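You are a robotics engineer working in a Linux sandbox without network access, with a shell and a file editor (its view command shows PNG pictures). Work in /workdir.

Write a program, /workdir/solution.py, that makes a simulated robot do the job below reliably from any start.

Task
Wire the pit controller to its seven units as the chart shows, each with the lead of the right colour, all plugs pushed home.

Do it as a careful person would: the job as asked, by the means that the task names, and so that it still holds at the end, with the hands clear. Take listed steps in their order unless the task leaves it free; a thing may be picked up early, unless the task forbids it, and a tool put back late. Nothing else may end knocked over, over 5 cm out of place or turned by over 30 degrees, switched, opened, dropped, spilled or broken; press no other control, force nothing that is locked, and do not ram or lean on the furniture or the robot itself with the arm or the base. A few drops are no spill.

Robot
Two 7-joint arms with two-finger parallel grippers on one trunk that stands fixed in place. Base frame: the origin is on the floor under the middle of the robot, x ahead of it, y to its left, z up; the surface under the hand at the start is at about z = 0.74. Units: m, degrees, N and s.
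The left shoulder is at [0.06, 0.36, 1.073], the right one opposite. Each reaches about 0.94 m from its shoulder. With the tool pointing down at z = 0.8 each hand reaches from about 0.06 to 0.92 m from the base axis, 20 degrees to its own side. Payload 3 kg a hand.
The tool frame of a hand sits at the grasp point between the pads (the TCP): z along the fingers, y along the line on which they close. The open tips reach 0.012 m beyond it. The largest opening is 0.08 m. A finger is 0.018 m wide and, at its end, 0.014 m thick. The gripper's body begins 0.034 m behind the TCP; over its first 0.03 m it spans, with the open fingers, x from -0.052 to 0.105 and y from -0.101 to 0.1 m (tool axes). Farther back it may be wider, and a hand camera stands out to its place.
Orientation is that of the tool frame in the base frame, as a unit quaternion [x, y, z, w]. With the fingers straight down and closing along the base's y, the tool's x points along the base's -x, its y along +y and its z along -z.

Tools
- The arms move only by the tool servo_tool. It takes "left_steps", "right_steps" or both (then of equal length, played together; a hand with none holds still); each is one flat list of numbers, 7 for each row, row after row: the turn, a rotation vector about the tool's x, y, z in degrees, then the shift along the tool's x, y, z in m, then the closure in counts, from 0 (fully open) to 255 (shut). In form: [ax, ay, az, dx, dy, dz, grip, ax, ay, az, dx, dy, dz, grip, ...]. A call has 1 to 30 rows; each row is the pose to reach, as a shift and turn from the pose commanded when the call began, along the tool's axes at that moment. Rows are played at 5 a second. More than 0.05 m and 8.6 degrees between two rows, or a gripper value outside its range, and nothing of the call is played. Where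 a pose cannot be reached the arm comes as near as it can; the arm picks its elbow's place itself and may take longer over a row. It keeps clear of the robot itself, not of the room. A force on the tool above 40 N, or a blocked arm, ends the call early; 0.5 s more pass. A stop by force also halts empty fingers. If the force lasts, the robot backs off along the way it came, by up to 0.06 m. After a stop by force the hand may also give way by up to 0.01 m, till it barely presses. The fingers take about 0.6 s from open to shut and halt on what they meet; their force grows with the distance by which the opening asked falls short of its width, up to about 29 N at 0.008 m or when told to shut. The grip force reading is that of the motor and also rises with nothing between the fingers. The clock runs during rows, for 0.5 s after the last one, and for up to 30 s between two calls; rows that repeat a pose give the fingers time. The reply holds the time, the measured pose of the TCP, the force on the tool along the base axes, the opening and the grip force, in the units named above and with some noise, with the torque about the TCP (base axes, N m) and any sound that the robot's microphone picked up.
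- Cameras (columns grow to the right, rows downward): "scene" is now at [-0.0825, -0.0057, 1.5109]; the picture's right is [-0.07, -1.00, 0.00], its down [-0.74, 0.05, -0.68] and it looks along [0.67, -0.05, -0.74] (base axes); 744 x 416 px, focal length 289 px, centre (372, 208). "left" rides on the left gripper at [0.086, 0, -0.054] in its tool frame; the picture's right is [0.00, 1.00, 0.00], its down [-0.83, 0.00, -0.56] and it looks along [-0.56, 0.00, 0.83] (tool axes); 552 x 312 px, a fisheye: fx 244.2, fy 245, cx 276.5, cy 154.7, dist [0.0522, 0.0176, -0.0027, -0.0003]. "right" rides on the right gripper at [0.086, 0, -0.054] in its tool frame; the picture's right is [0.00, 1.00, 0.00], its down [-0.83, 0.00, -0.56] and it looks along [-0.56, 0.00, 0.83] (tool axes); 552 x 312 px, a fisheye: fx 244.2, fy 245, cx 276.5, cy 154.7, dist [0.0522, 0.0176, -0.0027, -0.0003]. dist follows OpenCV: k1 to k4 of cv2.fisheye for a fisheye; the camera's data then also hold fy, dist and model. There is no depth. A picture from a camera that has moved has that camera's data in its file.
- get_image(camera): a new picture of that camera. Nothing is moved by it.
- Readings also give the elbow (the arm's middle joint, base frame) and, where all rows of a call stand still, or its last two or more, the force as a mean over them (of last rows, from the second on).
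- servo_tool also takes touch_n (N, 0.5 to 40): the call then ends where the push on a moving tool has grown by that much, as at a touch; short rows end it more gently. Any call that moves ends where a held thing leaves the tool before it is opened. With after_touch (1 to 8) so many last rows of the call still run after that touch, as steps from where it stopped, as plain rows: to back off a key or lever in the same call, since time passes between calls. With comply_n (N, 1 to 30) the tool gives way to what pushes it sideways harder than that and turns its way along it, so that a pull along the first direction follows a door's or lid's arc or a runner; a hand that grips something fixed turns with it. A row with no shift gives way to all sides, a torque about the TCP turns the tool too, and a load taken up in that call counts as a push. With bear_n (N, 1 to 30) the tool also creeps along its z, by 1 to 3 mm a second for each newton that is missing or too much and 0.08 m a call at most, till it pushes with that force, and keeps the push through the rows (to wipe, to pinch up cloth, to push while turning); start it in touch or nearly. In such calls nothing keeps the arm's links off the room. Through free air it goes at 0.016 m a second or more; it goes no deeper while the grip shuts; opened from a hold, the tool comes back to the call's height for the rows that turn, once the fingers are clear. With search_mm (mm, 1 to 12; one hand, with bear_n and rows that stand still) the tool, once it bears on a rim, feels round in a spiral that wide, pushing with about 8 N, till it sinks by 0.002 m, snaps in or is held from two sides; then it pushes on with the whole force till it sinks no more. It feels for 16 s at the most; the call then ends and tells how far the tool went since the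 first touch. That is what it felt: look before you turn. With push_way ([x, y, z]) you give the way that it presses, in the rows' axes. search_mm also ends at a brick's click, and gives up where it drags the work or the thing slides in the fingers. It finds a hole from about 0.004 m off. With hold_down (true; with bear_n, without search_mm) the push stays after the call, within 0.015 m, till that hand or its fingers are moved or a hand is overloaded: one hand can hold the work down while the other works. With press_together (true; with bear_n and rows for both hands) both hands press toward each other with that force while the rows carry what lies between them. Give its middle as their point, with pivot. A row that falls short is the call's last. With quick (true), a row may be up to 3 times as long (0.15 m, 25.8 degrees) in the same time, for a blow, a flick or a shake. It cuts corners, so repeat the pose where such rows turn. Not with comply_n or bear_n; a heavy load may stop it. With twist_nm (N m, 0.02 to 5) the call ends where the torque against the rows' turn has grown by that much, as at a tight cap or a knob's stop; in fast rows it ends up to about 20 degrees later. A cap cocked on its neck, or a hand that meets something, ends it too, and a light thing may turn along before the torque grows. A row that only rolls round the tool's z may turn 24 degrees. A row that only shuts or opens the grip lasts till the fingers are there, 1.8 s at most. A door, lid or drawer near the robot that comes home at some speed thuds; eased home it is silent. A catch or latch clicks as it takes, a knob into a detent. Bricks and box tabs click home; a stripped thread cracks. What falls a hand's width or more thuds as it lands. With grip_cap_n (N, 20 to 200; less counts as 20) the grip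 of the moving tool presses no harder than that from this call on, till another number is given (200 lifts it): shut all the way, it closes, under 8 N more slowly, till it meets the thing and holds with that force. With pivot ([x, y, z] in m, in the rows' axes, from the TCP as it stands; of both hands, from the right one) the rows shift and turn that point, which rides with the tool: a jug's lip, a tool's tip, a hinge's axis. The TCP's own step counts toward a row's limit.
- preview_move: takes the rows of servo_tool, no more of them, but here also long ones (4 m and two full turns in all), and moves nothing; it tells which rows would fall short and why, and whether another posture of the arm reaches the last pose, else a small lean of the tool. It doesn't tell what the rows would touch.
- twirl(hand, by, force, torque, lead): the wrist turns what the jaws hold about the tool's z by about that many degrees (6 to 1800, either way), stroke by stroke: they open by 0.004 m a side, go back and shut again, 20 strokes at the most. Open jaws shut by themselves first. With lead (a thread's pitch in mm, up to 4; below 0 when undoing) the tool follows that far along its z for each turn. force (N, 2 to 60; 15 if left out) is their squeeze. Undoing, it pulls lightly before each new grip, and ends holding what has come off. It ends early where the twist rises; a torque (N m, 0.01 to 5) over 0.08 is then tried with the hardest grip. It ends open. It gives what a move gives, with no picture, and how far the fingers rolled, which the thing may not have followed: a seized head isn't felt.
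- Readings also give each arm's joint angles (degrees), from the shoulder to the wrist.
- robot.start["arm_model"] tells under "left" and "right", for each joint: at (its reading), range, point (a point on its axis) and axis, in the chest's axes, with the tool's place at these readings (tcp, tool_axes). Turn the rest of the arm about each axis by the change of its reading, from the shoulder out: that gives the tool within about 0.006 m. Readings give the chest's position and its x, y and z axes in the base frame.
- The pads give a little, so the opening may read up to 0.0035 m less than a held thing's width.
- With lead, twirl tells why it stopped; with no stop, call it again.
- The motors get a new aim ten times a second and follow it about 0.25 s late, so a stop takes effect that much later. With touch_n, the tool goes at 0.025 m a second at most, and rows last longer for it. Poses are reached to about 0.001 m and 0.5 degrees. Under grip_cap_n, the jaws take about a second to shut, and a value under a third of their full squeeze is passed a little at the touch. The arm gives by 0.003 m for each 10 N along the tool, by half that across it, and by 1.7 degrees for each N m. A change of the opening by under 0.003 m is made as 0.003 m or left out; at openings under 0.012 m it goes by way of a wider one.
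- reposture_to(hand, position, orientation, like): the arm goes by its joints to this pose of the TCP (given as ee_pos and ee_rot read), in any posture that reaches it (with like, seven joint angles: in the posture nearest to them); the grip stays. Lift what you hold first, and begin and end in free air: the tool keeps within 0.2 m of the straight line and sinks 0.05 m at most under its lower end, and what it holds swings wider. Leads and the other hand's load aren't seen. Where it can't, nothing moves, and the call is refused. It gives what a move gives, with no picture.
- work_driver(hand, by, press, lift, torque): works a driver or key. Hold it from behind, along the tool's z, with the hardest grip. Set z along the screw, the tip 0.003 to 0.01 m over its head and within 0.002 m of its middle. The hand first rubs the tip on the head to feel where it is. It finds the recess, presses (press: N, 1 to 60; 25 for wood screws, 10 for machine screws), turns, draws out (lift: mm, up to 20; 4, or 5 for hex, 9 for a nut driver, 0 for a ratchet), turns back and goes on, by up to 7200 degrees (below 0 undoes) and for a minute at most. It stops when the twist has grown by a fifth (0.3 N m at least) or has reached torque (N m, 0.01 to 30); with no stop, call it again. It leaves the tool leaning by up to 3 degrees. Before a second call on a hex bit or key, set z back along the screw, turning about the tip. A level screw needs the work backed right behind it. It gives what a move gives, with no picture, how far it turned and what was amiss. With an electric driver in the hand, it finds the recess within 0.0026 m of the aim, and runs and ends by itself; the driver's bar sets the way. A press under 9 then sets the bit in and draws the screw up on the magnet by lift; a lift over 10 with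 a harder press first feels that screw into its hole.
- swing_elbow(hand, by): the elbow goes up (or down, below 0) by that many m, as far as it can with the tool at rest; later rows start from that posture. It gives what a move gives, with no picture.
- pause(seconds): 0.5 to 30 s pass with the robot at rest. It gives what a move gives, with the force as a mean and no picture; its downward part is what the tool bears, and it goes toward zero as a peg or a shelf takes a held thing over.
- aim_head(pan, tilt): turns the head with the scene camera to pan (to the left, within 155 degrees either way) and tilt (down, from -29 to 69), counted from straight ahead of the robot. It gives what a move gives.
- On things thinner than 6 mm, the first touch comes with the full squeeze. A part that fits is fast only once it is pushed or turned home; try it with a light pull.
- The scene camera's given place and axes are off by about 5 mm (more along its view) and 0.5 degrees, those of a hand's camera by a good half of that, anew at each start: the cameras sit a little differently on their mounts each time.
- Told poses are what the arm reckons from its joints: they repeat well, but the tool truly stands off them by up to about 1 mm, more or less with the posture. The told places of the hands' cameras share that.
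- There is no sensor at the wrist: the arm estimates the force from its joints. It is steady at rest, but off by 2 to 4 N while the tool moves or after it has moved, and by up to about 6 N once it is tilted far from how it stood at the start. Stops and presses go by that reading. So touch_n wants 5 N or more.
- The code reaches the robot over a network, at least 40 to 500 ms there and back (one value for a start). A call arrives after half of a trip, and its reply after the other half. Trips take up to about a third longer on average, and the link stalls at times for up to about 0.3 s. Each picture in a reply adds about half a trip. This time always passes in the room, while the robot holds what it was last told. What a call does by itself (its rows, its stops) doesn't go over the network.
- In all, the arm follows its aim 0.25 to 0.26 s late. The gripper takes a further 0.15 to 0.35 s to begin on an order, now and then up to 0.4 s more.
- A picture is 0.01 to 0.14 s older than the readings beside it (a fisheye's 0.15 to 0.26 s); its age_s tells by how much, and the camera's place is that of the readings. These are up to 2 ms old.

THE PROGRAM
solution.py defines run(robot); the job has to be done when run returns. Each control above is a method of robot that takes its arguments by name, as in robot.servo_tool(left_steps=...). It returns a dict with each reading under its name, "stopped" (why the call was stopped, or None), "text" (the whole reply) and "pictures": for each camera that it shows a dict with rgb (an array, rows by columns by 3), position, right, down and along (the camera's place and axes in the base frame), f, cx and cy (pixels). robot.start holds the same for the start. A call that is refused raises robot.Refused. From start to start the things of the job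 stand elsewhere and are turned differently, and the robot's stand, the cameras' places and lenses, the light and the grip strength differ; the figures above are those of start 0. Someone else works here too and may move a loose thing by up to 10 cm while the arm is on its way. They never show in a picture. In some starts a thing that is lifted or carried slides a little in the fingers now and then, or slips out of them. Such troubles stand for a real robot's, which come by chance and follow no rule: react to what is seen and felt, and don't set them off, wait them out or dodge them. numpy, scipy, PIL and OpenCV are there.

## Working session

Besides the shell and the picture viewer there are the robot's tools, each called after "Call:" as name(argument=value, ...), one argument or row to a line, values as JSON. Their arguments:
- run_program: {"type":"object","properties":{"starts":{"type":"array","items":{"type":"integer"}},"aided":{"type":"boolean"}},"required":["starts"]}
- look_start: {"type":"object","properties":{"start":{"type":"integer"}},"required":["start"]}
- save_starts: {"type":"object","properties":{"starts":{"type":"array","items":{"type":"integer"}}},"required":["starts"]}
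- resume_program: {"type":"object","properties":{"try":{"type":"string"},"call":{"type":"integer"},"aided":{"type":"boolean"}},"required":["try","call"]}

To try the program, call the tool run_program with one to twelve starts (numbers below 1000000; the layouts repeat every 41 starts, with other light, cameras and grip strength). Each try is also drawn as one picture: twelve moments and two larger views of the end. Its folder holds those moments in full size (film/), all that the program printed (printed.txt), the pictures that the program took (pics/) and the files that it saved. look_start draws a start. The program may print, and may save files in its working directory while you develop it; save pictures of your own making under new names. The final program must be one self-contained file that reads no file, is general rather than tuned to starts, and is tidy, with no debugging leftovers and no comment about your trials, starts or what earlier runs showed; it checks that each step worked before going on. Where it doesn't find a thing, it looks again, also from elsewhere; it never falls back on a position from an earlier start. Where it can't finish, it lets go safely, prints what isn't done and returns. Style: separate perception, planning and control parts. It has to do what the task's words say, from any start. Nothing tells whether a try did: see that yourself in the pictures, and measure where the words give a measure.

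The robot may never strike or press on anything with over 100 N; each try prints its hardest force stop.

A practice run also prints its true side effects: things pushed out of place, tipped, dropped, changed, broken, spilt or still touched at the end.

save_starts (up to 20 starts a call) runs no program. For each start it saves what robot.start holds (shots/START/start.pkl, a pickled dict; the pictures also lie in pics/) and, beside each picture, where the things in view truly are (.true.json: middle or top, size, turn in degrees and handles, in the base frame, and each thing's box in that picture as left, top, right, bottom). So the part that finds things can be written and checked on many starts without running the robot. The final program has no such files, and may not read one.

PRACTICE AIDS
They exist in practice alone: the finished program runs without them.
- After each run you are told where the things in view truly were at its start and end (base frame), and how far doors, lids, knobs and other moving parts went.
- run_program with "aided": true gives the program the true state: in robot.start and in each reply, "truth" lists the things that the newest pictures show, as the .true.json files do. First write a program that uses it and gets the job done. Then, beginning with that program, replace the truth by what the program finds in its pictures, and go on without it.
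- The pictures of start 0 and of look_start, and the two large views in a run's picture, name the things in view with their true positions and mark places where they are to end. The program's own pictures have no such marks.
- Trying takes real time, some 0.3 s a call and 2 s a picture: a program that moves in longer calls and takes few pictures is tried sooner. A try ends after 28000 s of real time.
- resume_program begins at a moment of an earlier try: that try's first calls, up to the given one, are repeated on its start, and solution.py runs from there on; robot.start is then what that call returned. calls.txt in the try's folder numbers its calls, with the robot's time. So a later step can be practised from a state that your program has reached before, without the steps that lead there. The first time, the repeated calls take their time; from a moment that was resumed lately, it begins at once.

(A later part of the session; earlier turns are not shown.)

```bash
cd /workdir && ls && wc -l src/*.py && cat src/a_common.py src/f_arm.py
```

```text
__pycache__
base.py
build.sh
cal.pkl
calls.py
cam.py
dv.py
ed.py
ex1.py
ex2.py
ex3.py
ex4.py
ex5.py
ex6.py
hv.py
ins.py
kin.py
mont.py
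ov.py
ov2.py
pics
pv.py
runs
short.py
shots
show.py
solution.py
src
src_v1
src_v2
src_v3
start0
t1.py
t10.py
t11.py
t12.py
t13.py
t14.py
t15.py
t2.py
t3.py
t4.py
t5.py
t6.py
t7.py
t8.py
t9.py
tr.sh
trs.sh
v
  144 src/a_common.py
  140 src/b_row.py
  116 src/c_chart.py
  248 src/d_plugs.py
   57 src/dbg.py
  393 src/e_plan.py
  169 src/f_arm.py
  560 src/g_job.py
 1827 total
"""Wire the pit controller to its seven units as the chart shows.

Parts: dimensions and geometry, perception, planning, control, and the job.
Lengths are in metres, angles in degrees, positions in the base frame.
"""
import itertools
from dataclasses import dataclass, field, replace

import cv2
import numpy as np
from scipy.ndimage import map_coordinates
from scipy.optimize import least_squares, linear_sum_assignment
from scipy.spatial.transform import Rotation

# =============================================================================
# Dimensions and geometry
# =============================================================================

TABLE_Z = 0.74
TABLE_DEPTH = 0.35          # from the socket faces to the table's near edge
SOCKET_Z = TABLE_Z + 0.04
SOCKET_PITCH = 0.036
DISC_RADIUS = 0.011         # the grey disc round each socket
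CONTROLLER_WIDTH = 0.27
CONTROLLER_TOP = TABLE_Z + 0.11
UNIT_TOP = TABLE_Z + 0.083
ROW_HALF_LENGTH = 0.47
PORTS = "ABCDEFG"

BODY_LENGTH = 0.026
BODY_WIDTH = 0.015
BOOT_LENGTH = 0.012
PIN_LENGTH = 0.030          # of the longer kind
PLUG_OUT = BODY_LENGTH + BOOT_LENGTH    # from the front of a plug's body to its cord
CORD_LENGTH = 0.42
CORD_RADIUS = 0.002
AXIS_Z = TABLE_Z + BODY_WIDTH / 2   # axis of a plug that lies on the table

FINGER_FREE_SLOPE = 0.24    # a hand camera shows its fingers below this slope of the rays

UP = np.array([0.0, 0.0, 1.0])


def direction(heading):
    """Level unit vector at this heading."""
    angle = np.radians(heading)
    return np.stack([np.cos(angle), np.sin(angle), np.zeros_like(angle)], axis=-1)


def wrap(angle):
    return (angle + 180.0) % 360.0 - 180.0


def tool_rotation(heading=0.0, tilt=0.0):
    """Fingers down, swung by `tilt` toward `heading`; the camera trails behind them."""
    return Rotation.from_euler("ZY", [heading, 180.0 - tilt], degrees=True)


class View:
    """A picture with its camera model; `mount` corrects the told pose of the camera."""

    def __init__(self, picture, mount=None):
        self.picture = picture
        self.rgb = np.ascontiguousarray(picture["rgb"], dtype=np.float32)
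        told = Rotation.from_matrix([picture["right"], picture["down"], picture["along"]])
        self.told_axes = told.as_matrix()
        self.focal = np.array([picture["f"], picture.get("fy", picture["f"])])
        self.centre = np.array([picture["cx"], picture["cy"]])
        self.dist = picture.get("dist")
        self.set_mount(np.zeros(6) if mount is None else mount)

    def set_mount(self, mount):
        self.axes = Rotation.from_rotvec(mount[:3]).as_matrix() @ self.told_axes
        self.origin = np.asarray(self.picture["position"], float) + mount[3:] @ self.told_axes

    def _stretch(self, angle):
        k, a2 = self.dist, angle * angle
        return 1 + a2 * (k[0] + a2 * (k[1] + a2 * (k[2] + a2 * k[3])))

    def project(self, points):
        """Pixels of points; what lies behind the camera goes far out of the picture."""
        q = (np.asarray(points, float) - self.origin) @ self.axes.T
        if self.dist is None:
            scale = 1 / np.maximum(q[..., 2], 1e-4)
        else:
            radius = np.hypot(q[..., 0], q[..., 1]) + 1e-12
            angle = np.minimum(np.arctan2(radius, q[..., 2]), 1.5)
            scale = angle * self._stretch(angle) / radius
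        return self.centre + self.focal * q[..., :2] * scale[..., None]

    def ray(self, pixels):
        flat = (np.asarray(pixels, float) - self.centre) / self.focal
        depth = np.ones(flat.shape[:-1])
        if self.dist is not None:
            angle = radius = np.linalg.norm(flat, axis=-1) + 1e-12
            for _ in range(10):
                angle = radius / self._stretch(angle)
            depth = radius / np.tan(angle)
        return np.concatenate([flat, depth[..., None]], axis=-1) @ self.axes

    def sees(self, points, border=3):
        """Whether points fall inside the picture and inside the lens's image circle."""
        pixels = self.project(points)
        size = np.array(self.rgb.shape[1::-1])
        inside = np.all((pixels >= border) & (pixels < size - 1 - border), axis=-1)
        if self.dist is not None:
            inside &= np.linalg.norm(pixels - self.centre, axis=-1) < 0.47 * size[0]
        return inside

    def sample(self, points, image=None):
        """The picture (or an image in its pixels) resampled on a grid of points."""
        pixels = self.project(points).astype(np.float32)
        source = self.rgb if image is None else image
        return cv2.remap(source, pixels[..., 0], pixels[..., 1], cv2.INTER_LINEAR)


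@dataclass
class Row:
    """The upright plane of the socket faces, through the foot of the controller's middle."""

    x: float
    y: float
    heading: float = 0.0

    @property
    def inward(self):
        return direction(self.heading)

    @property
    def leftward(self):
        return direction(self.heading + 90)

    def point(self, side, out=0.0, z=SOCKET_Z):
        """Points `side` to the left of the middle and `out` in front of the faces."""
        side, out, z = (np.asarray(v, float)[..., None] for v in (side, out, z))
        return np.array([self.x, self.y, 0]) + side * self.leftward - out * self.inward + z * UP

    def side(self, points):
        return (np.asarray(points)[..., :2] - (self.x, self.y)) @ self.leftward[:2]

    def out(self, points):
        return ((self.x, self.y) - np.asarray(points)[..., :2]) @ self.inward[:2]


# =============================================================================
# Control: one arm
# =============================================================================

MAX_OPENING = 0.08
ROWS_PER_CALL = 30
UPWARD_GIVE = 0.00005       # per newton of level push on the tilted tool
TOUCH_N = 6
SNAG_N = 10


@dataclass
class Waypoint:
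    """A pose of the TCP, the opening on the way there, and the longest step per row."""

    position: np.ndarray
    rotation: Rotation
    opening: float = None
    step: float = 0.045
    rest: int = 0           # rows to stand still on arrival


class Arm:
    """Drives one arm along poses given in the base frame and keeps its latest readings."""

    def __init__(self, robot, name):
        self.robot, self.name = robot, name
        self.sign = 1 if name == "left" else -1
        self.mount = np.zeros(6)
        self.opening = MAX_OPENING
        self.sounds = ""
        self.parked = False
        self._read(robot.start)
        self.home_joints = self.joints
        self._aim_here()

    def _read(self, reply):
        self.position = np.array(reply[f"{self.name}_ee_pos"], float)
        self.rotation = Rotation.from_quat(reply[f"{self.name}_ee_rot"])
        self.joints = np.array(reply[f"{self.name}_joint angles"], float)
        self.force = np.array(reply[f"{self.name}_force"], float)
        self.width = reply[f"{self.name}_gripper_width"]
        self.stopped = reply.get("stopped")
        self.sounds += str(reply.get("heard") or "")

    @property
    def wrist_flipped(self):
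        return abs(self.joints[4]) > 100 or self.joints[5] < 10

    def _aim_here(self):
        self.aim, self.aim_rotation = self.position, self.rotation

    def _steps(self, poses):
        """Poses as rows: turns and shifts from the commanded pose, in its axes."""
        back = self.aim_rotation.inv()
        rows = [[*(back * rotation).as_rotvec(degrees=True), *back.apply(position - self.aim),
                 255 * max(1 - opening / MAX_OPENING, 0)] for position, rotation, opening in poses]
        return {f"{self.name}_steps": [float(v) for row in rows for v in row]}

    def _interpolate(self, waypoints):
        position, rotation, opening = self.aim, self.aim_rotation, self.opening
        poses = []
        for point in waypoints:
            shift = point.position - position
            turn = (rotation.inv() * point.rotation).as_rotvec()
            opening = opening if point.opening is None else point.opening
            count = int(np.ceil(max(1, np.linalg.norm(shift) / point.step,
                                    np.degrees(np.linalg.norm(turn)) / 7.5)))
            poses += [(position + shift * part, rotation * Rotation.from_rotvec(turn * part), opening)
                      for part in np.arange(1, count + 1) / count]
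            poses += poses[-1:] * point.rest
            position, rotation = point.position, point.rotation
        return poses

    def _play(self, poses, **options):
        """One call of the servo; afterwards the aim is again what the robot was last told."""
        self.parked = False
        self._read(self.robot.servo_tool(**self._steps(poses), **options))
        self.aim, self.aim_rotation, self.opening = poses[-1]
        miss = np.linalg.norm(self.position - self.aim)
        twist = np.degrees((self.rotation.inv() * self.aim_rotation).magnitude())
        if self.stopped or miss > 0.0013:
            self.aim = self.position
        if self.stopped or twist > 0.6:
            self.aim_rotation = self.rotation
        return not self.stopped and miss < 0.005 and twist < 3

    def move(self, *waypoints, **options):
        """Go through the waypoints; tells whether the arm got there without a stop."""
        while True:
            poses = self._interpolate(waypoints)
            if len(poses) <= ROWS_PER_CALL:
                return self._play(poses, **options)
            if not self._play(poses[:ROWS_PER_CALL], **options):
                return False
            waypoints = [Waypoint(*pose) for pose in poses[ROWS_PER_CALL:]]

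    def shift(self, offset, opening=None, step=0.045, **options):
        return self.move(Waypoint(self.aim + offset, self.aim_rotation, opening, step), **options)

    def grip(self, opening):
        """Open or shut the fingers on the spot and wait for them."""
        self.move(Waypoint(self.aim, self.aim_rotation, opening, rest=2))

    def _bear(self, way, force, poses, **options):
        way = [float(v) for v in self.aim_rotation.inv().apply(way)]
        self._play([(*pose, self.opening) for pose in poses], bear_n=force, push_way=way, **options)
        self._aim_here()

    def feel_in(self, way, force, search_mm):
        """Bear along a level direction and feel round for a hole."""
        self._bear(way, force, [(self.aim, self.aim_rotation)] * 5, search_mm=search_mm)

    def swing_about(self, way, pivot, rotation):
        """Bear lightly along a level direction while the hand turns about a point to a new orientation."""
        turn = (rotation * self.aim_rotation.inv()).as_rotvec()
        turns = [Rotation.from_rotvec(part * turn) for part in np.linspace(0.2, 1, 5)]
        self._bear(way, TOUCH_N, [(pivot + part.apply(self.aim - pivot), part * self.aim_rotation) for part in turns])

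    def press(self, way, force, wiggle=0.0):
        """Press along a level direction, aiming as much lower as the arm gives upward under that force."""
        angles = np.arange(22 if wiggle else 8) * np.pi / 4
        circle = np.outer(np.cos(angles), np.cross(UP, way)) + np.outer(np.sin(angles), UP)
        circle[-2:] = 0
        give = UPWARD_GIVE * force * np.sign(way @ self.rotation.apply(UP)) * UP
        self._bear(way, force, [(self.aim + offset, self.aim_rotation) for offset in wiggle * circle - give])

    def can_follow(self, poses):
        steps = self._steps([(*pose, self.opening) for pose in poses])
        return "every row is in reach" in self.robot.preview_move(**steps)["text"]

    def rise(self):
        """Go straight up to where the hand can travel; if a cord holds it, give way to the pull first."""
        for _ in range(5):
            pull = np.linalg.norm(self.force)
            if self.stopped and pull > 3 and self.force[2] < 1:
                eased = self.aim + 0.05 * self.force / pull
                self.move(Waypoint(np.r_[eased[:2], max(eased[2], TABLE_Z + 0.04)], self.aim_rotation, step=0.01),
                          touch_n=SNAG_N)
            if self.aim[2] < TRAVEL_Z - 0.005:
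                self.shift((TRAVEL_Z - self.aim[2]) * UP, touch_n=SNAG_N - 2)
            if not self.stopped:
                return

    def park(self):
        """Stand aside, hand open and high, with the arm in its usual posture."""
        if self.parked:
            return
        place, rotation = np.array([0.45, self.sign * 0.50, TABLE_Z + 0.33]), tool_rotation()
        for _ in range(3):
            self.rise()
            self.move(Waypoint(place, rotation, MAX_OPENING))
            if not self.stopped:
                break
        if abs(self.joints - self.home_joints)[[0, 2, 4]].max() > 45:
            try:
                self._read(self.robot.reposture_to(
                    hand=self.name, position=place.tolist(), orientation=rotation.as_quat().tolist(),
                    like=self.home_joints.tolist()))
                self._aim_here()
            except self.robot.Refused:
                pass
        self.parked = True

    def look(self):
        reply = self.robot.get_image(camera=self.name)
        return View(reply["pictures"][self.name], self.mount)
```

```bash
cd /workdir && cat src/g_job.py
```

```text
# =============================================================================
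# Control: looking over the bench
# =============================================================================

class JobFailed(Exception):
    pass


def find_row(robot):
    """Rough place of the controller, from the head camera."""
    pan, tilt = robot.start["head pan, tilt"]
    for turn in (None, (0, 45), (pan + 20, tilt), (pan - 20, tilt), (0, 30)):
        if turn:
            robot.aim_head(pan=turn[0], tilt=turn[1])
        row, score = locate_controller(View(robot.get_image(camera="scene")["pictures"]["scene"]))
        if score > 0.55:
            return row
    raise JobFailed("the controller was not found")


def survey(robot, arms, offset):
    """Measure the row and the cameras, read the chart and find the plugs; None if that fails."""
    row = find_row(robot)
    poses = ((0.25, 0.15, 0.32, 0, -10), (0.30, 0.09, 0.12, 0, 30), (0.22, 0.13, 0.12, -35, 15),
             (0.10, 0.13, 0.16, 0, -5), (0.06, 0.09, 0.12, 0, 30), (0.05, 0.13, 0.12, 30, 15),
             (0.06, 0.04, 0.46, 0, 20))
    views = {}
    for arm in arms:
        views[arm.name] = []
        for side, out, height, heading, tilt in poses:
            arm.move(Waypoint(row.point(arm.sign * (side + offset), out + abs(offset), TABLE_Z + height),
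                              tool_rotation(arm.sign * heading, tilt), rest=1))
            views[arm.name].append(arm.look())
        arm.park()
    overviews, unit_views, _, _, port_views, _, chart_views = zip(*views.values())
    row, _ = max((locate_controller(view, near=row) for view in port_views), key=lambda found: found[1])
    unit_sides = find_unit_sockets(unit_views, row)
    if len(unit_sides) != len(PORTS):
        return None
    row, unit_sides, mounts, errors = fit_row({name: seen[1:-1] for name, seen in views.items()}, row, unit_sides)
    if any(len(error) < 30 or np.median(abs(error)) > 1.0 for error in errors.values()):
        return None
    for arm in arms:
        arm.mount = mounts[arm.name]
        for view in views[arm.name]:
            view.set_mount(arm.mount)
    labels = [unit_label(unit_views + port_views, row, side) for side in unit_sides]
    chart = next(filter(None, (read_chart(view, row, labels) for view in chart_views)), None)
    if chart is None:
        return None
    bench = Bench(row)
    tables = [TableMap(view, row) for view in overviews]
    for port, port_side, (colour, unit) in zip(PORTS, port_sides(), chart):
        bench.sockets[colour] = (port_side, unit_sides[unit])
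        bench.names.update({port_side: f"port {port}", unit_sides[unit]: f"the unit for port {port}"})
        bench.loose[colour] = max((table.plugs(colour)[:2] for table in tables),
                                  key=lambda plugs: sum(plug.score for plug in plugs))
    return bench


# =============================================================================
# Control: moving plugs
# =============================================================================

FEEL_N = 12
PUSH_N = 24
HARD_PUSH_N = 30
PLUG_WIDTHS = (0.0125, 0.0215)      # what the fingers read on a body, lying flat or on its edge
CORD_WIDTHS = (0.0015, 0.0065)
HARDEST_GRASP = 4.5                 # cost above which a grasp isn't tried
CLOSE_LOOK, WIDE_LOOK = 0.25, 0.34  # distances of the hand camera


def on_body(arm):
    return PLUG_WIDTHS[0] < arm.width < PLUG_WIDTHS[1]


@dataclass
class Plan:
    """How a step is carried out: by which arm and grasp, to which place and along which poses."""

    step: Step
    arm: Arm
    grasp: Grasp
    place: Plug
    route: list


class Wirer:
    """Takes the loose plugs to their sockets, with one arm at work at a time."""

    def __init__(self, arms, bench):
        self.arms, self.bench, self.row = arms, bench, bench.row

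    # ---- looking ------------------------------------------------------------

    def _call_up(self, arm):
        for other in self.arms:
            if other is not arm:
                other.park()

    def _arms_for(self, spot, goal):
        """The arms in the order of their fitness to take a plug from a spot to a goal."""
        rotation = tool_rotation(self.row.heading, INSERT_TILT)

        def unfitness(arm):
            both = strain(arm.sign, (spot, rotation), (goal, rotation))
            if both < 1:
                return both - 0.3 * (not arm.parked) * (both < 0.85)
            return 1 + strain(arm.sign, (spot, tool_rotation()))

        return sorted(self.arms, key=unfitness)

    def _look_down(self, arm, spot, distance):
        self._call_up(arm)
        lookout = Waypoint(*lookout_pose(arm.sign, self.row, spot, distance), MAX_OPENING, rest=1)
        arm.rise()
        if not arm.move(lookout) or arm.wrist_flipped:
            arm.park()
            arm.move(lookout)
        return TableMap(arm.look(), self.row, self.bench.seated)

    def _look_over(self, side, arm=None):
        """A map of the table's whole depth round this side."""
        spot = self.row.point(side, 0.19, AXIS_Z)
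        return self._look_down(arm or self._arms_for(spot, spot)[0], spot, WIDE_LOOK)

    def _search(self, colour):
        """Look along the table till all loose plugs of a lead are known, or everything has been seen."""
        sockets = self.bench.open_sockets(colour)
        near = np.mean([self.row.side(plug.centre) for plug in self.bench.loose[colour]] or self.bench.sockets[colour])
        for side in [near, *sorted((0.45, 0.22, 0.0, -0.22, -0.45), key=lambda side: abs(side - near))]:
            if len(self.bench.loose[colour]) < len(sockets):
                self.bench.note(self._look_over(side), colour)

    def _find(self, colour, plan_step):
        """Look till the plug that `plan_step()` chooses is seen from close above; the step and the map, or None."""
        for _ in range(5):
            self._search(colour)
            expected = self.bench.loose[colour] and plan_step()
            if not expected:
                return None
            table = self._look_down(self._arms_for_step(expected)[0], expected.plug.centre, CLOSE_LOOK)
            self.bench.forget(expected.plug)
            remembered = list(self.bench.loose[colour])
            self.bench.note(table, colour)
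            step = self.bench.loose[colour] and plan_step()
            if step and step.plug not in remembered and np.linalg.norm(step.plug.centre - expected.plug.centre) < 0.06:
                return step, table
        return None

    def _touches_others(self, colour):
        self._search(colour)
        sides = [self.row.side(plug.centre) for plug in self.bench.loose[colour]]
        return bool(sides) and self._look_over(np.mean(sides)).touches_others(colour)

    # ---- choosing an arm and a grasp ----------------------------------------

    def _arms_for_step(self, step):
        goal = step.goal if step.socket is None else self.row.point(step.socket, BODY_LENGTH)
        return self._arms_for(step.plug.centre, goal)

    def _first_in_reach(self, arm, step, options):
        """A plan from the first grasp and place that the arm can follow through, if need be from a fresh posture."""
        while options:
            self._call_up(arm)
            for grasp, place in options:
                (position, rotation), way = grasp.pose, route(self.bench, step, grasp, place)
                if arm.can_follow([(np.r_[position[:2], TRAVEL_Z], rotation), grasp.pose, *way, grasp.carrying(place)]):
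                    return Plan(step, arm, grasp, place, way)
            if arm.parked:
                break
            arm.park()
        return None

    def _plan_insertion(self, step, table, failed, tolerance):
        place = at_socket(self.row, step.plug.colour, step.socket, 0.0)
        grasps = rank_grasps(table, step.plug, self.bench.seated, inserting_grasps(step.plug, step.socket), failed)
        tolerance -= 1.5 * table.is_propped(step.plug)
        by_turn = {grasp.turn: grasp for grasp in reversed(grasps) if grasp.cost < tolerance}
        for arm in self._arms_for_step(step):
            plan = self._first_in_reach(arm, step, [
                (grasp, place) for grasp in sorted(by_turn.values(), key=lambda grasp: grasp.cost)
                if strain(arm.sign, grasp.pose, grasp.carrying(place)) < 1])
            if plan:
                return plan
        return None

    def _handy_places(self, step, table):
        """Free places, the best first, counting also how well the plug can be taken on from there."""
        rated = []
        for cost, place in free_places(self.bench, table, step)[:150]:
            pose = Grasp(place, BODY_LENGTH, 0, INSERT_TILT, 0.03, 0.002).pose
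            onward = [pose] if step.socket is None else [pose, (self.row.point(step.socket, BODY_LENGTH), pose[1])]
            effort = min(strain(arm.sign, *onward) for arm in self.arms)
            if np.linalg.norm(place.centre - step.plug.centre) > 0.02 or abs(wrap(step.plug.heading - place.heading)) > 30:
                rated.append((cost + min(4 * max(effort - 0.8, 0), 1.5)
                              + 1.5 * (not hand_is_free(self.row, self.bench.seated, *pose, 0.03)), place))
        return [place for _, place in sorted(rated, key=lambda pair: pair[0])]

    def _resting_place(self, arm, grasp, places):
        """The first place at which this arm can lay the plug down, pointing at the row as far as the wrist allows."""
        for place in places:
            if grasp.reversed:
                turned = np.sign(wrap(grasp.line.heading - self.row.heading))
                place = replace(place, heading=self.row.heading + 80 * turned)
            pose = grasp.carrying(place)
            if strain(arm.sign, pose) < 0.97 and hand_is_free(self.row, self.bench.seated, *pose, grasp.opening):
                return place
        return None

    def _plan_move(self, step, grasps):
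        """A plan that takes a plug by one of these grasps, the first ones rather, to a place on the table."""
        arms = self._arms_for(step.plug.centre, step.goal)
        lifted = step.landing is not None
        table = self._look_over(self.row.side((step.goal + step.landing) / 2 if lifted else step.goal), arms[0])
        if lifted:
            step = replace(step, landing=landing_spot(table, step))
        places = self._handy_places(step, table)
        for limit, arm in itertools.product((grasps[0].cost + 1, np.inf), arms):
            options = ((grasp, self._resting_place(arm, grasp, places))
                       for grasp in grasps if grasp.cost < limit and strain(arm.sign, grasp.pose) < 1)
            plan = self._first_in_reach(arm, step, list(itertools.islice((pair for pair in options if pair[1]), 12)))
            if plan:
                return plan
        return None

    def _plan_shift(self, step, table, failed, tolerance):
        grasps = shifting_grasps(step.plug, table.cord(step.plug))
        grasps = [grasp for grasp in rank_grasps(table, step.plug, self.bench.seated, grasps, failed)
                  if grasp.cost < tolerance and (step.landing is None or not grasp.reversed)]
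        return self._plan_move(step, grasps) if grasps else None

    # ---- handling a plug ----------------------------------------------------

    def _close_at(self, arm, pose, opening):
        """Come down to a pose and shut the fingers; how much higher the hand stands, or None if it was stopped."""
        self._call_up(arm)
        position, rotation = pose
        for _ in range(2):
            arm.rise()
            if arm.move(Waypoint(np.r_[position[:2], TRAVEL_Z], rotation, opening),
                        Waypoint(position + 0.045 * UP, rotation, step=0.03)):
                arm.move(Waypoint(position, rotation, step=0.005), touch_n=TOUCH_N)
            raised = arm.position[2] - position[2]
            if raised < 0.005:
                arm.grip(0.0)
                return raised
            if arm.stopped:
                break
            arm.park()
        return None

    def _let_go(self, arm, opening):
        if arm.opening == 0:
            arm.grip(max(opening, arm.width + 0.008))
        arm.rise()

    def _carry(self, arm, *poses):
        """Move with a plug in hand, stopping at a snag; tells whether it got there, still held."""
        return arm.move(*(Waypoint(*pose) for pose in poses), touch_n=SNAG_N) and arm.width > CORD_WIDTHS[0]

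    def _take_along(self, plan, *onward):
        plan.arm.shift(0.005 * UP)
        return self._carry(plan.arm, *plan.route, *onward)

    def _put_down(self, plan, pose=None):
        """Lower the held plug to the table and let go: at this pose of the hand if it can be, else right below it."""
        arm, grasp = plan.arm, plan.grasp
        low = AXIS_Z + grasp.rise + 0.001
        if pose and arm.width > CORD_WIDTHS[0]:
            arm.move(Waypoint(np.r_[pose[0][:2], low], pose[1], step=0.005), touch_n=TOUCH_N)
        if arm.aim[2] > low + 0.012 and arm.width > CORD_WIDTHS[0]:
            arm.shift((low - arm.aim[2]) * UP, step=0.01, touch_n=TOUCH_N)
        self.bench.moved(plan.step.plug, grasp.held_at(arm.position, arm.rotation))
        self._let_go(arm, grasp.opening)

    def _put_back(self, plan):
        """Lay the held plug where it was, which slackens a snagged cord."""
        arm, (position, rotation) = plan.arm, plan.grasp.pose
        height = min(max(arm.aim[2], position[2] + np.linalg.norm(arm.aim - position)), CARRY_Z)
        middle = (arm.aim + position) / 2
        middle = self.row.point(self.row.side(middle), max(self.row.out(middle), 0.07), max(middle[2], height))
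        back = arm.width > CORD_WIDTHS[0] and self._carry(arm, (middle, arm.aim_rotation), (np.r_[position[:2], height], rotation))
        self._put_down(plan, plan.grasp.pose if back else None)

    def _holds(self, arm, grasp):
        """Whether the fingers, which point at the row, are on the body of a plug of the right colour."""
        left, z = np.meshgrid(np.linspace(-0.005, 0.005, 9), np.linspace(0.001, 0.006, 5))
        back = (arm.position + (grasp.depth - BODY_LENGTH) * self.row.inward + left[..., None] * self.row.leftward
                + (z[..., None] - grasp.rise) * UP)
        side, out = np.meshgrid(self.row.side(arm.position) + np.linspace(-0.1, 0.1, 41), np.linspace(0.02, 0.08, 13))
        return on_body(arm) and held_colour(arm.look(), back, self.row.point(side, out, TABLE_Z)) == grasp.line.colour

    def _gap(self, arm, grasp):
        """Distance between the faces and the body of the held plug."""
        return self.row.out(arm.position) - grasp.depth

    def _work_home(self, arm, grasp, side):
        """Press a plug whose pin has found the socket; tells whether it snapped in.

        A plug that is tipped in the fingers enters with the hand too high or too low, and then
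        jams; swinging the hand about the socket levels it.
        """
        inward = self.row.inward
        tipped = np.degrees((arm.position[2] - SOCKET_Z - grasp.rise) / self.row.out(arm.position))
        swings = [0.8 * tipped * (abs(tipped) > 2), *(tipped + np.copysign(3, tipped) * np.array([0, 1, -1, 2, -2]))]
        for attempt, swing in enumerate(np.clip(swings, -10, 10)):
            if "snap" in arm.sounds or not on_body(arm) or self._gap(arm, grasp) < -0.003:
                break
            if swing:
                arm.swing_about(inward, self.row.point(side), tool_rotation(self.row.heading, grasp.tilt + swing))
            arm.press(inward, HARD_PUSH_N if attempt else PUSH_N, wiggle=0.0015 if attempt else 0.0)
        return "snap" in arm.sounds

    def _draw_out(self, arm, grasp):
        """Pull the held plug out of its socket; tells whether the hand is well back."""
        for wiggle in (0.0, 0.002):
            arm.press(-self.row.inward, HARD_PUSH_N, wiggle)
            if self._gap(arm, grasp) > PIN_LENGTH + 0.005:
                return True
        return False

    def _insert(self, arm, grasp, side):
        """Push the held plug home, or else draw it back; tells whether it stays in the socket."""
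        inward = self.row.inward
        home, rotation = grasp.carrying(at_socket(self.row, "", side, 0.0))
        arm.sounds = ""
        arm.move(Waypoint(home + 0.002 * inward, rotation, step=0.004), touch_n=5)
        at_touch = self._gap(arm, grasp)
        if on_body(arm):
            arm.feel_in(inward, FEEL_N, search_mm=6)
        entered = self._gap(arm, grasp) < max(at_touch - 0.0015, 0.008)
        for _ in range(3):
            if entered and self._work_home(arm, grasp, side):
                return True
            if self._draw_out(arm, grasp):
                return False
            arm.grip(arm.width + 0.008)
            arm.move(Waypoint(home - self._gap(arm, grasp) * inward, rotation, step=0.002), touch_n=SNAG_N)
            arm.grip(0.0)
            entered = True
        self.bench.jammed.add(side)
        return True

    def _leave_seated(self, arm):
        """Open the fingers just enough and draw them up from between the neighbouring plugs."""
        arm.grip(max(arm.width + 0.008, 0.023))
        clear = arm.aim - 0.006 * self.row.inward + 0.03 * UP
        arm.move(Waypoint(clear, arm.aim_rotation, step=0.015),
                 Waypoint(clear - 0.02 * self.row.inward + 0.04 * UP, arm.aim_rotation), touch_n=SNAG_N)
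        arm.rise()

    def _plug_in(self, plan):
        """Take the plug to its socket and push it home; where that fails, lay it back."""
        arm, grasp, side = plan.arm, plan.grasp, plan.step.socket
        raised = self._close_at(arm, grasp.pose, grasp.opening)
        if raised is None or not on_body(arm):
            self._let_go(arm, grasp.opening)
            return False
        on_edge = max(arm.width - BODY_WIDTH, 0.0) / 2
        held = replace(grasp, clearance=grasp.clearance + raised * (raised > 0.0012) - on_edge)
        ready = held.carrying(at_socket(self.row, "", side, PIN_LENGTH + 0.008))
        if self._take_along(plan, ready, ready) and self._holds(arm, held) and self._insert(arm, held, side):
            self.bench.seated[side] = arm.width
            self.bench.forget(plan.step.plug)
            self._leave_seated(arm)
            return True
        self._put_back(plan)
        return False

    def _shift(self, plan):
        """Move a plug to another place on the table; tells whether it got there."""
        arm, grasp = plan.arm, plan.grasp
        widest = CORD_WIDTHS[1] if grasp.slack else PLUG_WIDTHS[1]
        if self._close_at(arm, grasp.pose, grasp.opening) is None or not CORD_WIDTHS[0] < arm.width < widest:
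            self._let_go(arm, grasp.opening)
            return False
        if not self._take_along(plan):
            self._put_back(plan)
            return False
        self._put_down(plan, grasp.carrying(plan.place))
        return True

    def _unplug(self, colour, side):
        """Take a plug out of its socket again and lay it in front of it."""
        grasp = seated_grasp(self.row, colour, side, self.bench.seated[side])
        plan = self._plan_move(Step(grasp.line, self.row.point(side, 0.13, AXIS_Z)), [grasp])
        if not plan:
            return
        arm = plan.arm
        if self._close_at(arm, grasp.pose, grasp.opening) is None:
            arm.rise()
        elif self._draw_out(arm, grasp) and on_body(arm):
            del self.bench.seated[side]
            self.bench.jammed.discard(side)
            self._put_down(plan, grasp.carrying(plan.place) if self._carry(arm, *plan.route[1:]) else None)
        else:
            self._leave_seated(arm)

    # ---- the steps of the job -----------------------------------------------

    def _lift_free(self, colour, first_turn):
        """Lift a lead till it hangs clear of all others and lay it on top, out of its socket if need be."""
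        for side in set(self.bench.sockets[colour]) & set(self.bench.seated):
            self._unplug(colour, side)
        failed = []
        for turn, tolerance in enumerate((1.2, 1.2, 2.5, 2.5, HARDEST_GRASP, HARDEST_GRASP), first_turn):
            if len(self.bench.open_sockets(colour)) < 2:
                return
            found = self._find(colour, lambda: lifting_step(self.bench, colour, turn))
            plan = found and self._plan_shift(*found, failed, tolerance)
            if plan and self._shift(plan):
                self.bench.note(self._look_over(np.mean(self.bench.sockets[colour])), colour, afresh=True)
                return
            if plan:
                failed.append(plan.grasp)

    def _plug_in_ends(self, colour, tries=10):
        """Bring the loose plugs of a lead home, moving them on the table first where they lie badly."""
        failed, shifts, setbacks = [], 0, 0
        for _ in range(tries):
            found = self.bench.open_sockets(colour) and self._find(colour, lambda: next_step(self.bench, colour))
            if not found or setbacks == 3:
                return
            step, table = found
            plan = step.socket is not None and self._plan_insertion(step, table, failed, 1.2 + shifts)
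            if plan and self._plug_in(plan):
                failed, shifts, setbacks = [], 0, 0
                continue
            if plan:
                setbacks += 1
            else:
                plan = self._plan_shift(step, table, failed, HARDEST_GRASP)
                if not plan:
                    return
                moved = self._shift(plan)
                shifts += moved and step.socket is not None
                setbacks += not moved
            failed.append(plan.grasp)

    def wire(self, colour):
        """Get both plugs of a lead home; tells whether they are. A tangled or stubborn lead is lifted free first."""
        for attempt in range(3):
            if attempt or self._touches_others(colour):
                self._lift_free(colour, attempt)
            self._plug_in_ends(colour)
            if not self.bench.open_sockets(colour):
                return True
        return False

    def look_about(self, colour):
        """Look afresh at the plugs that lie where a lead is to be wired."""
        table = self._look_over(np.mean(self.bench.sockets[colour]))
        for other in self.bench.sockets:
            if self.bench.open_sockets(other):
                self.bench.note(table, other)

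    def make_room(self, order):
        """Set aside the plugs of the later leads on which the first lead of this order would come to lie.

        A plug that is hard to take or lies within a wired lead stays, since moving it would tangle the two.
        """
        bench = self.bench
        wired = [colour for colour in bench.sockets if not bench.open_sockets(colour)]

        def step_aside(colour):
            plug = min(bench.loose[colour], key=lambda plug: bench.clearance(order[0], plug.centre))
            if (bench.clearance(order[0], plug.centre) < IN_THE_WAY
                    and all(bench.clearance(other, plug.centre) > -0.015 for other in wired)):
                return Step(plug, plug.centre, keep_clear_of=order[:order.index(colour)])
            return None

        for colour in order[1:]:
            failed = []
            for _ in range(5):
                found = bench.loose[colour] and step_aside(colour) and self._find(colour, lambda: step_aside(colour))
                plan = found and self._plan_shift(*found, failed, tolerance=1.5)
                if not plan:
                    break
                if not self._shift(plan):
                    failed.append(plan.grasp)

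    def press_home(self, side):
        """Take hold of a seated plug and press it till it gives no more; a missing one is struck off."""
        grasp = seated_grasp(self.row, "", side, self.bench.seated[side])
        for arm in self._arms_for(grasp.pose[0], grasp.pose[0]):
            for _ in range(6):
                if strain(arm.sign, grasp.pose) > 1.05 or self._close_at(arm, grasp.pose, grasp.opening) is None:
                    arm.rise()
                    break
                before, arm.sounds = self._gap(arm, grasp), ""
                if arm.width < PLUG_WIDTHS[0]:
                    del self.bench.seated[side]
                else:
                    arm.press(self.row.inward, PUSH_N)
                if "snap" in arm.sounds or side not in self.bench.seated:
                    self.bench.jammed.discard(side)
                given = before - self._gap(arm, grasp)
                self._leave_seated(arm)
                if given < 0.003:
                    return


# =============================================================================
# The job
# =============================================================================

def wire_round(wirer):
    """Try each open lead, in an order that follows what is seen; those that resist get a second turn."""
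    bench, put_off = wirer.bench, []
    while waiting := [colour for colour in bench.sockets if bench.open_sockets(colour) and colour not in put_off]:
        if len(waiting + put_off) > 1:
            wirer.look_about(wiring_order(bench, waiting)[0])
        order = wiring_order(bench, waiting)
        wirer.make_room(order + put_off)
        if not wirer.wire(order[0]):
            put_off.append(order[0])
    for colour in put_off:
        wirer.wire(colour)


def wire_all(arms, bench, rounds=3):
    wirer = Wirer(arms, bench)
    for _ in range(rounds):
        wire_round(wirer)
        for side in sorted(bench.seated):
            wirer.press_home(side)
        if not any(map(bench.open_sockets, bench.sockets)):
            return


def stand_clear(arm):
    """Lay down whatever the hand still holds, and park it."""
    if CORD_WIDTHS[0] < arm.width < PLUG_WIDTHS[1] and arm.opening == 0:
        arm.shift((TABLE_Z + 0.02 - arm.aim[2]) * UP, step=0.005, touch_n=TOUCH_N)
        arm.grip(arm.width + 0.008)
    arm.park()


def run(robot):
    arms = [Arm(robot, "left"), Arm(robot, "right")]
    bench = None
    try:
        for arm in arms:
            arm.park()
        bench = next(filter(None, (survey(robot, arms, offset) for offset in (0.0, 0.02, -0.02))), None)
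        if bench is None:
            raise JobFailed("the sockets or the chart could not be made out")
        wire_all(arms, bench)
    except (JobFailed, robot.Refused) as error:
        print(f"Stopped: {error}")
    for arm in arms:
        stand_clear(arm)
    if bench is None:
        print("Not done: no lead is wired.")
        return
    missing = [f"{colour} plug in {bench.names[side]}" for colour, sides in bench.sockets.items() for side in sides
               if side not in bench.seated or side in bench.jammed]
    print("Not done: " + ", ".join(missing) + "." if missing else "All plugs are home.")
```

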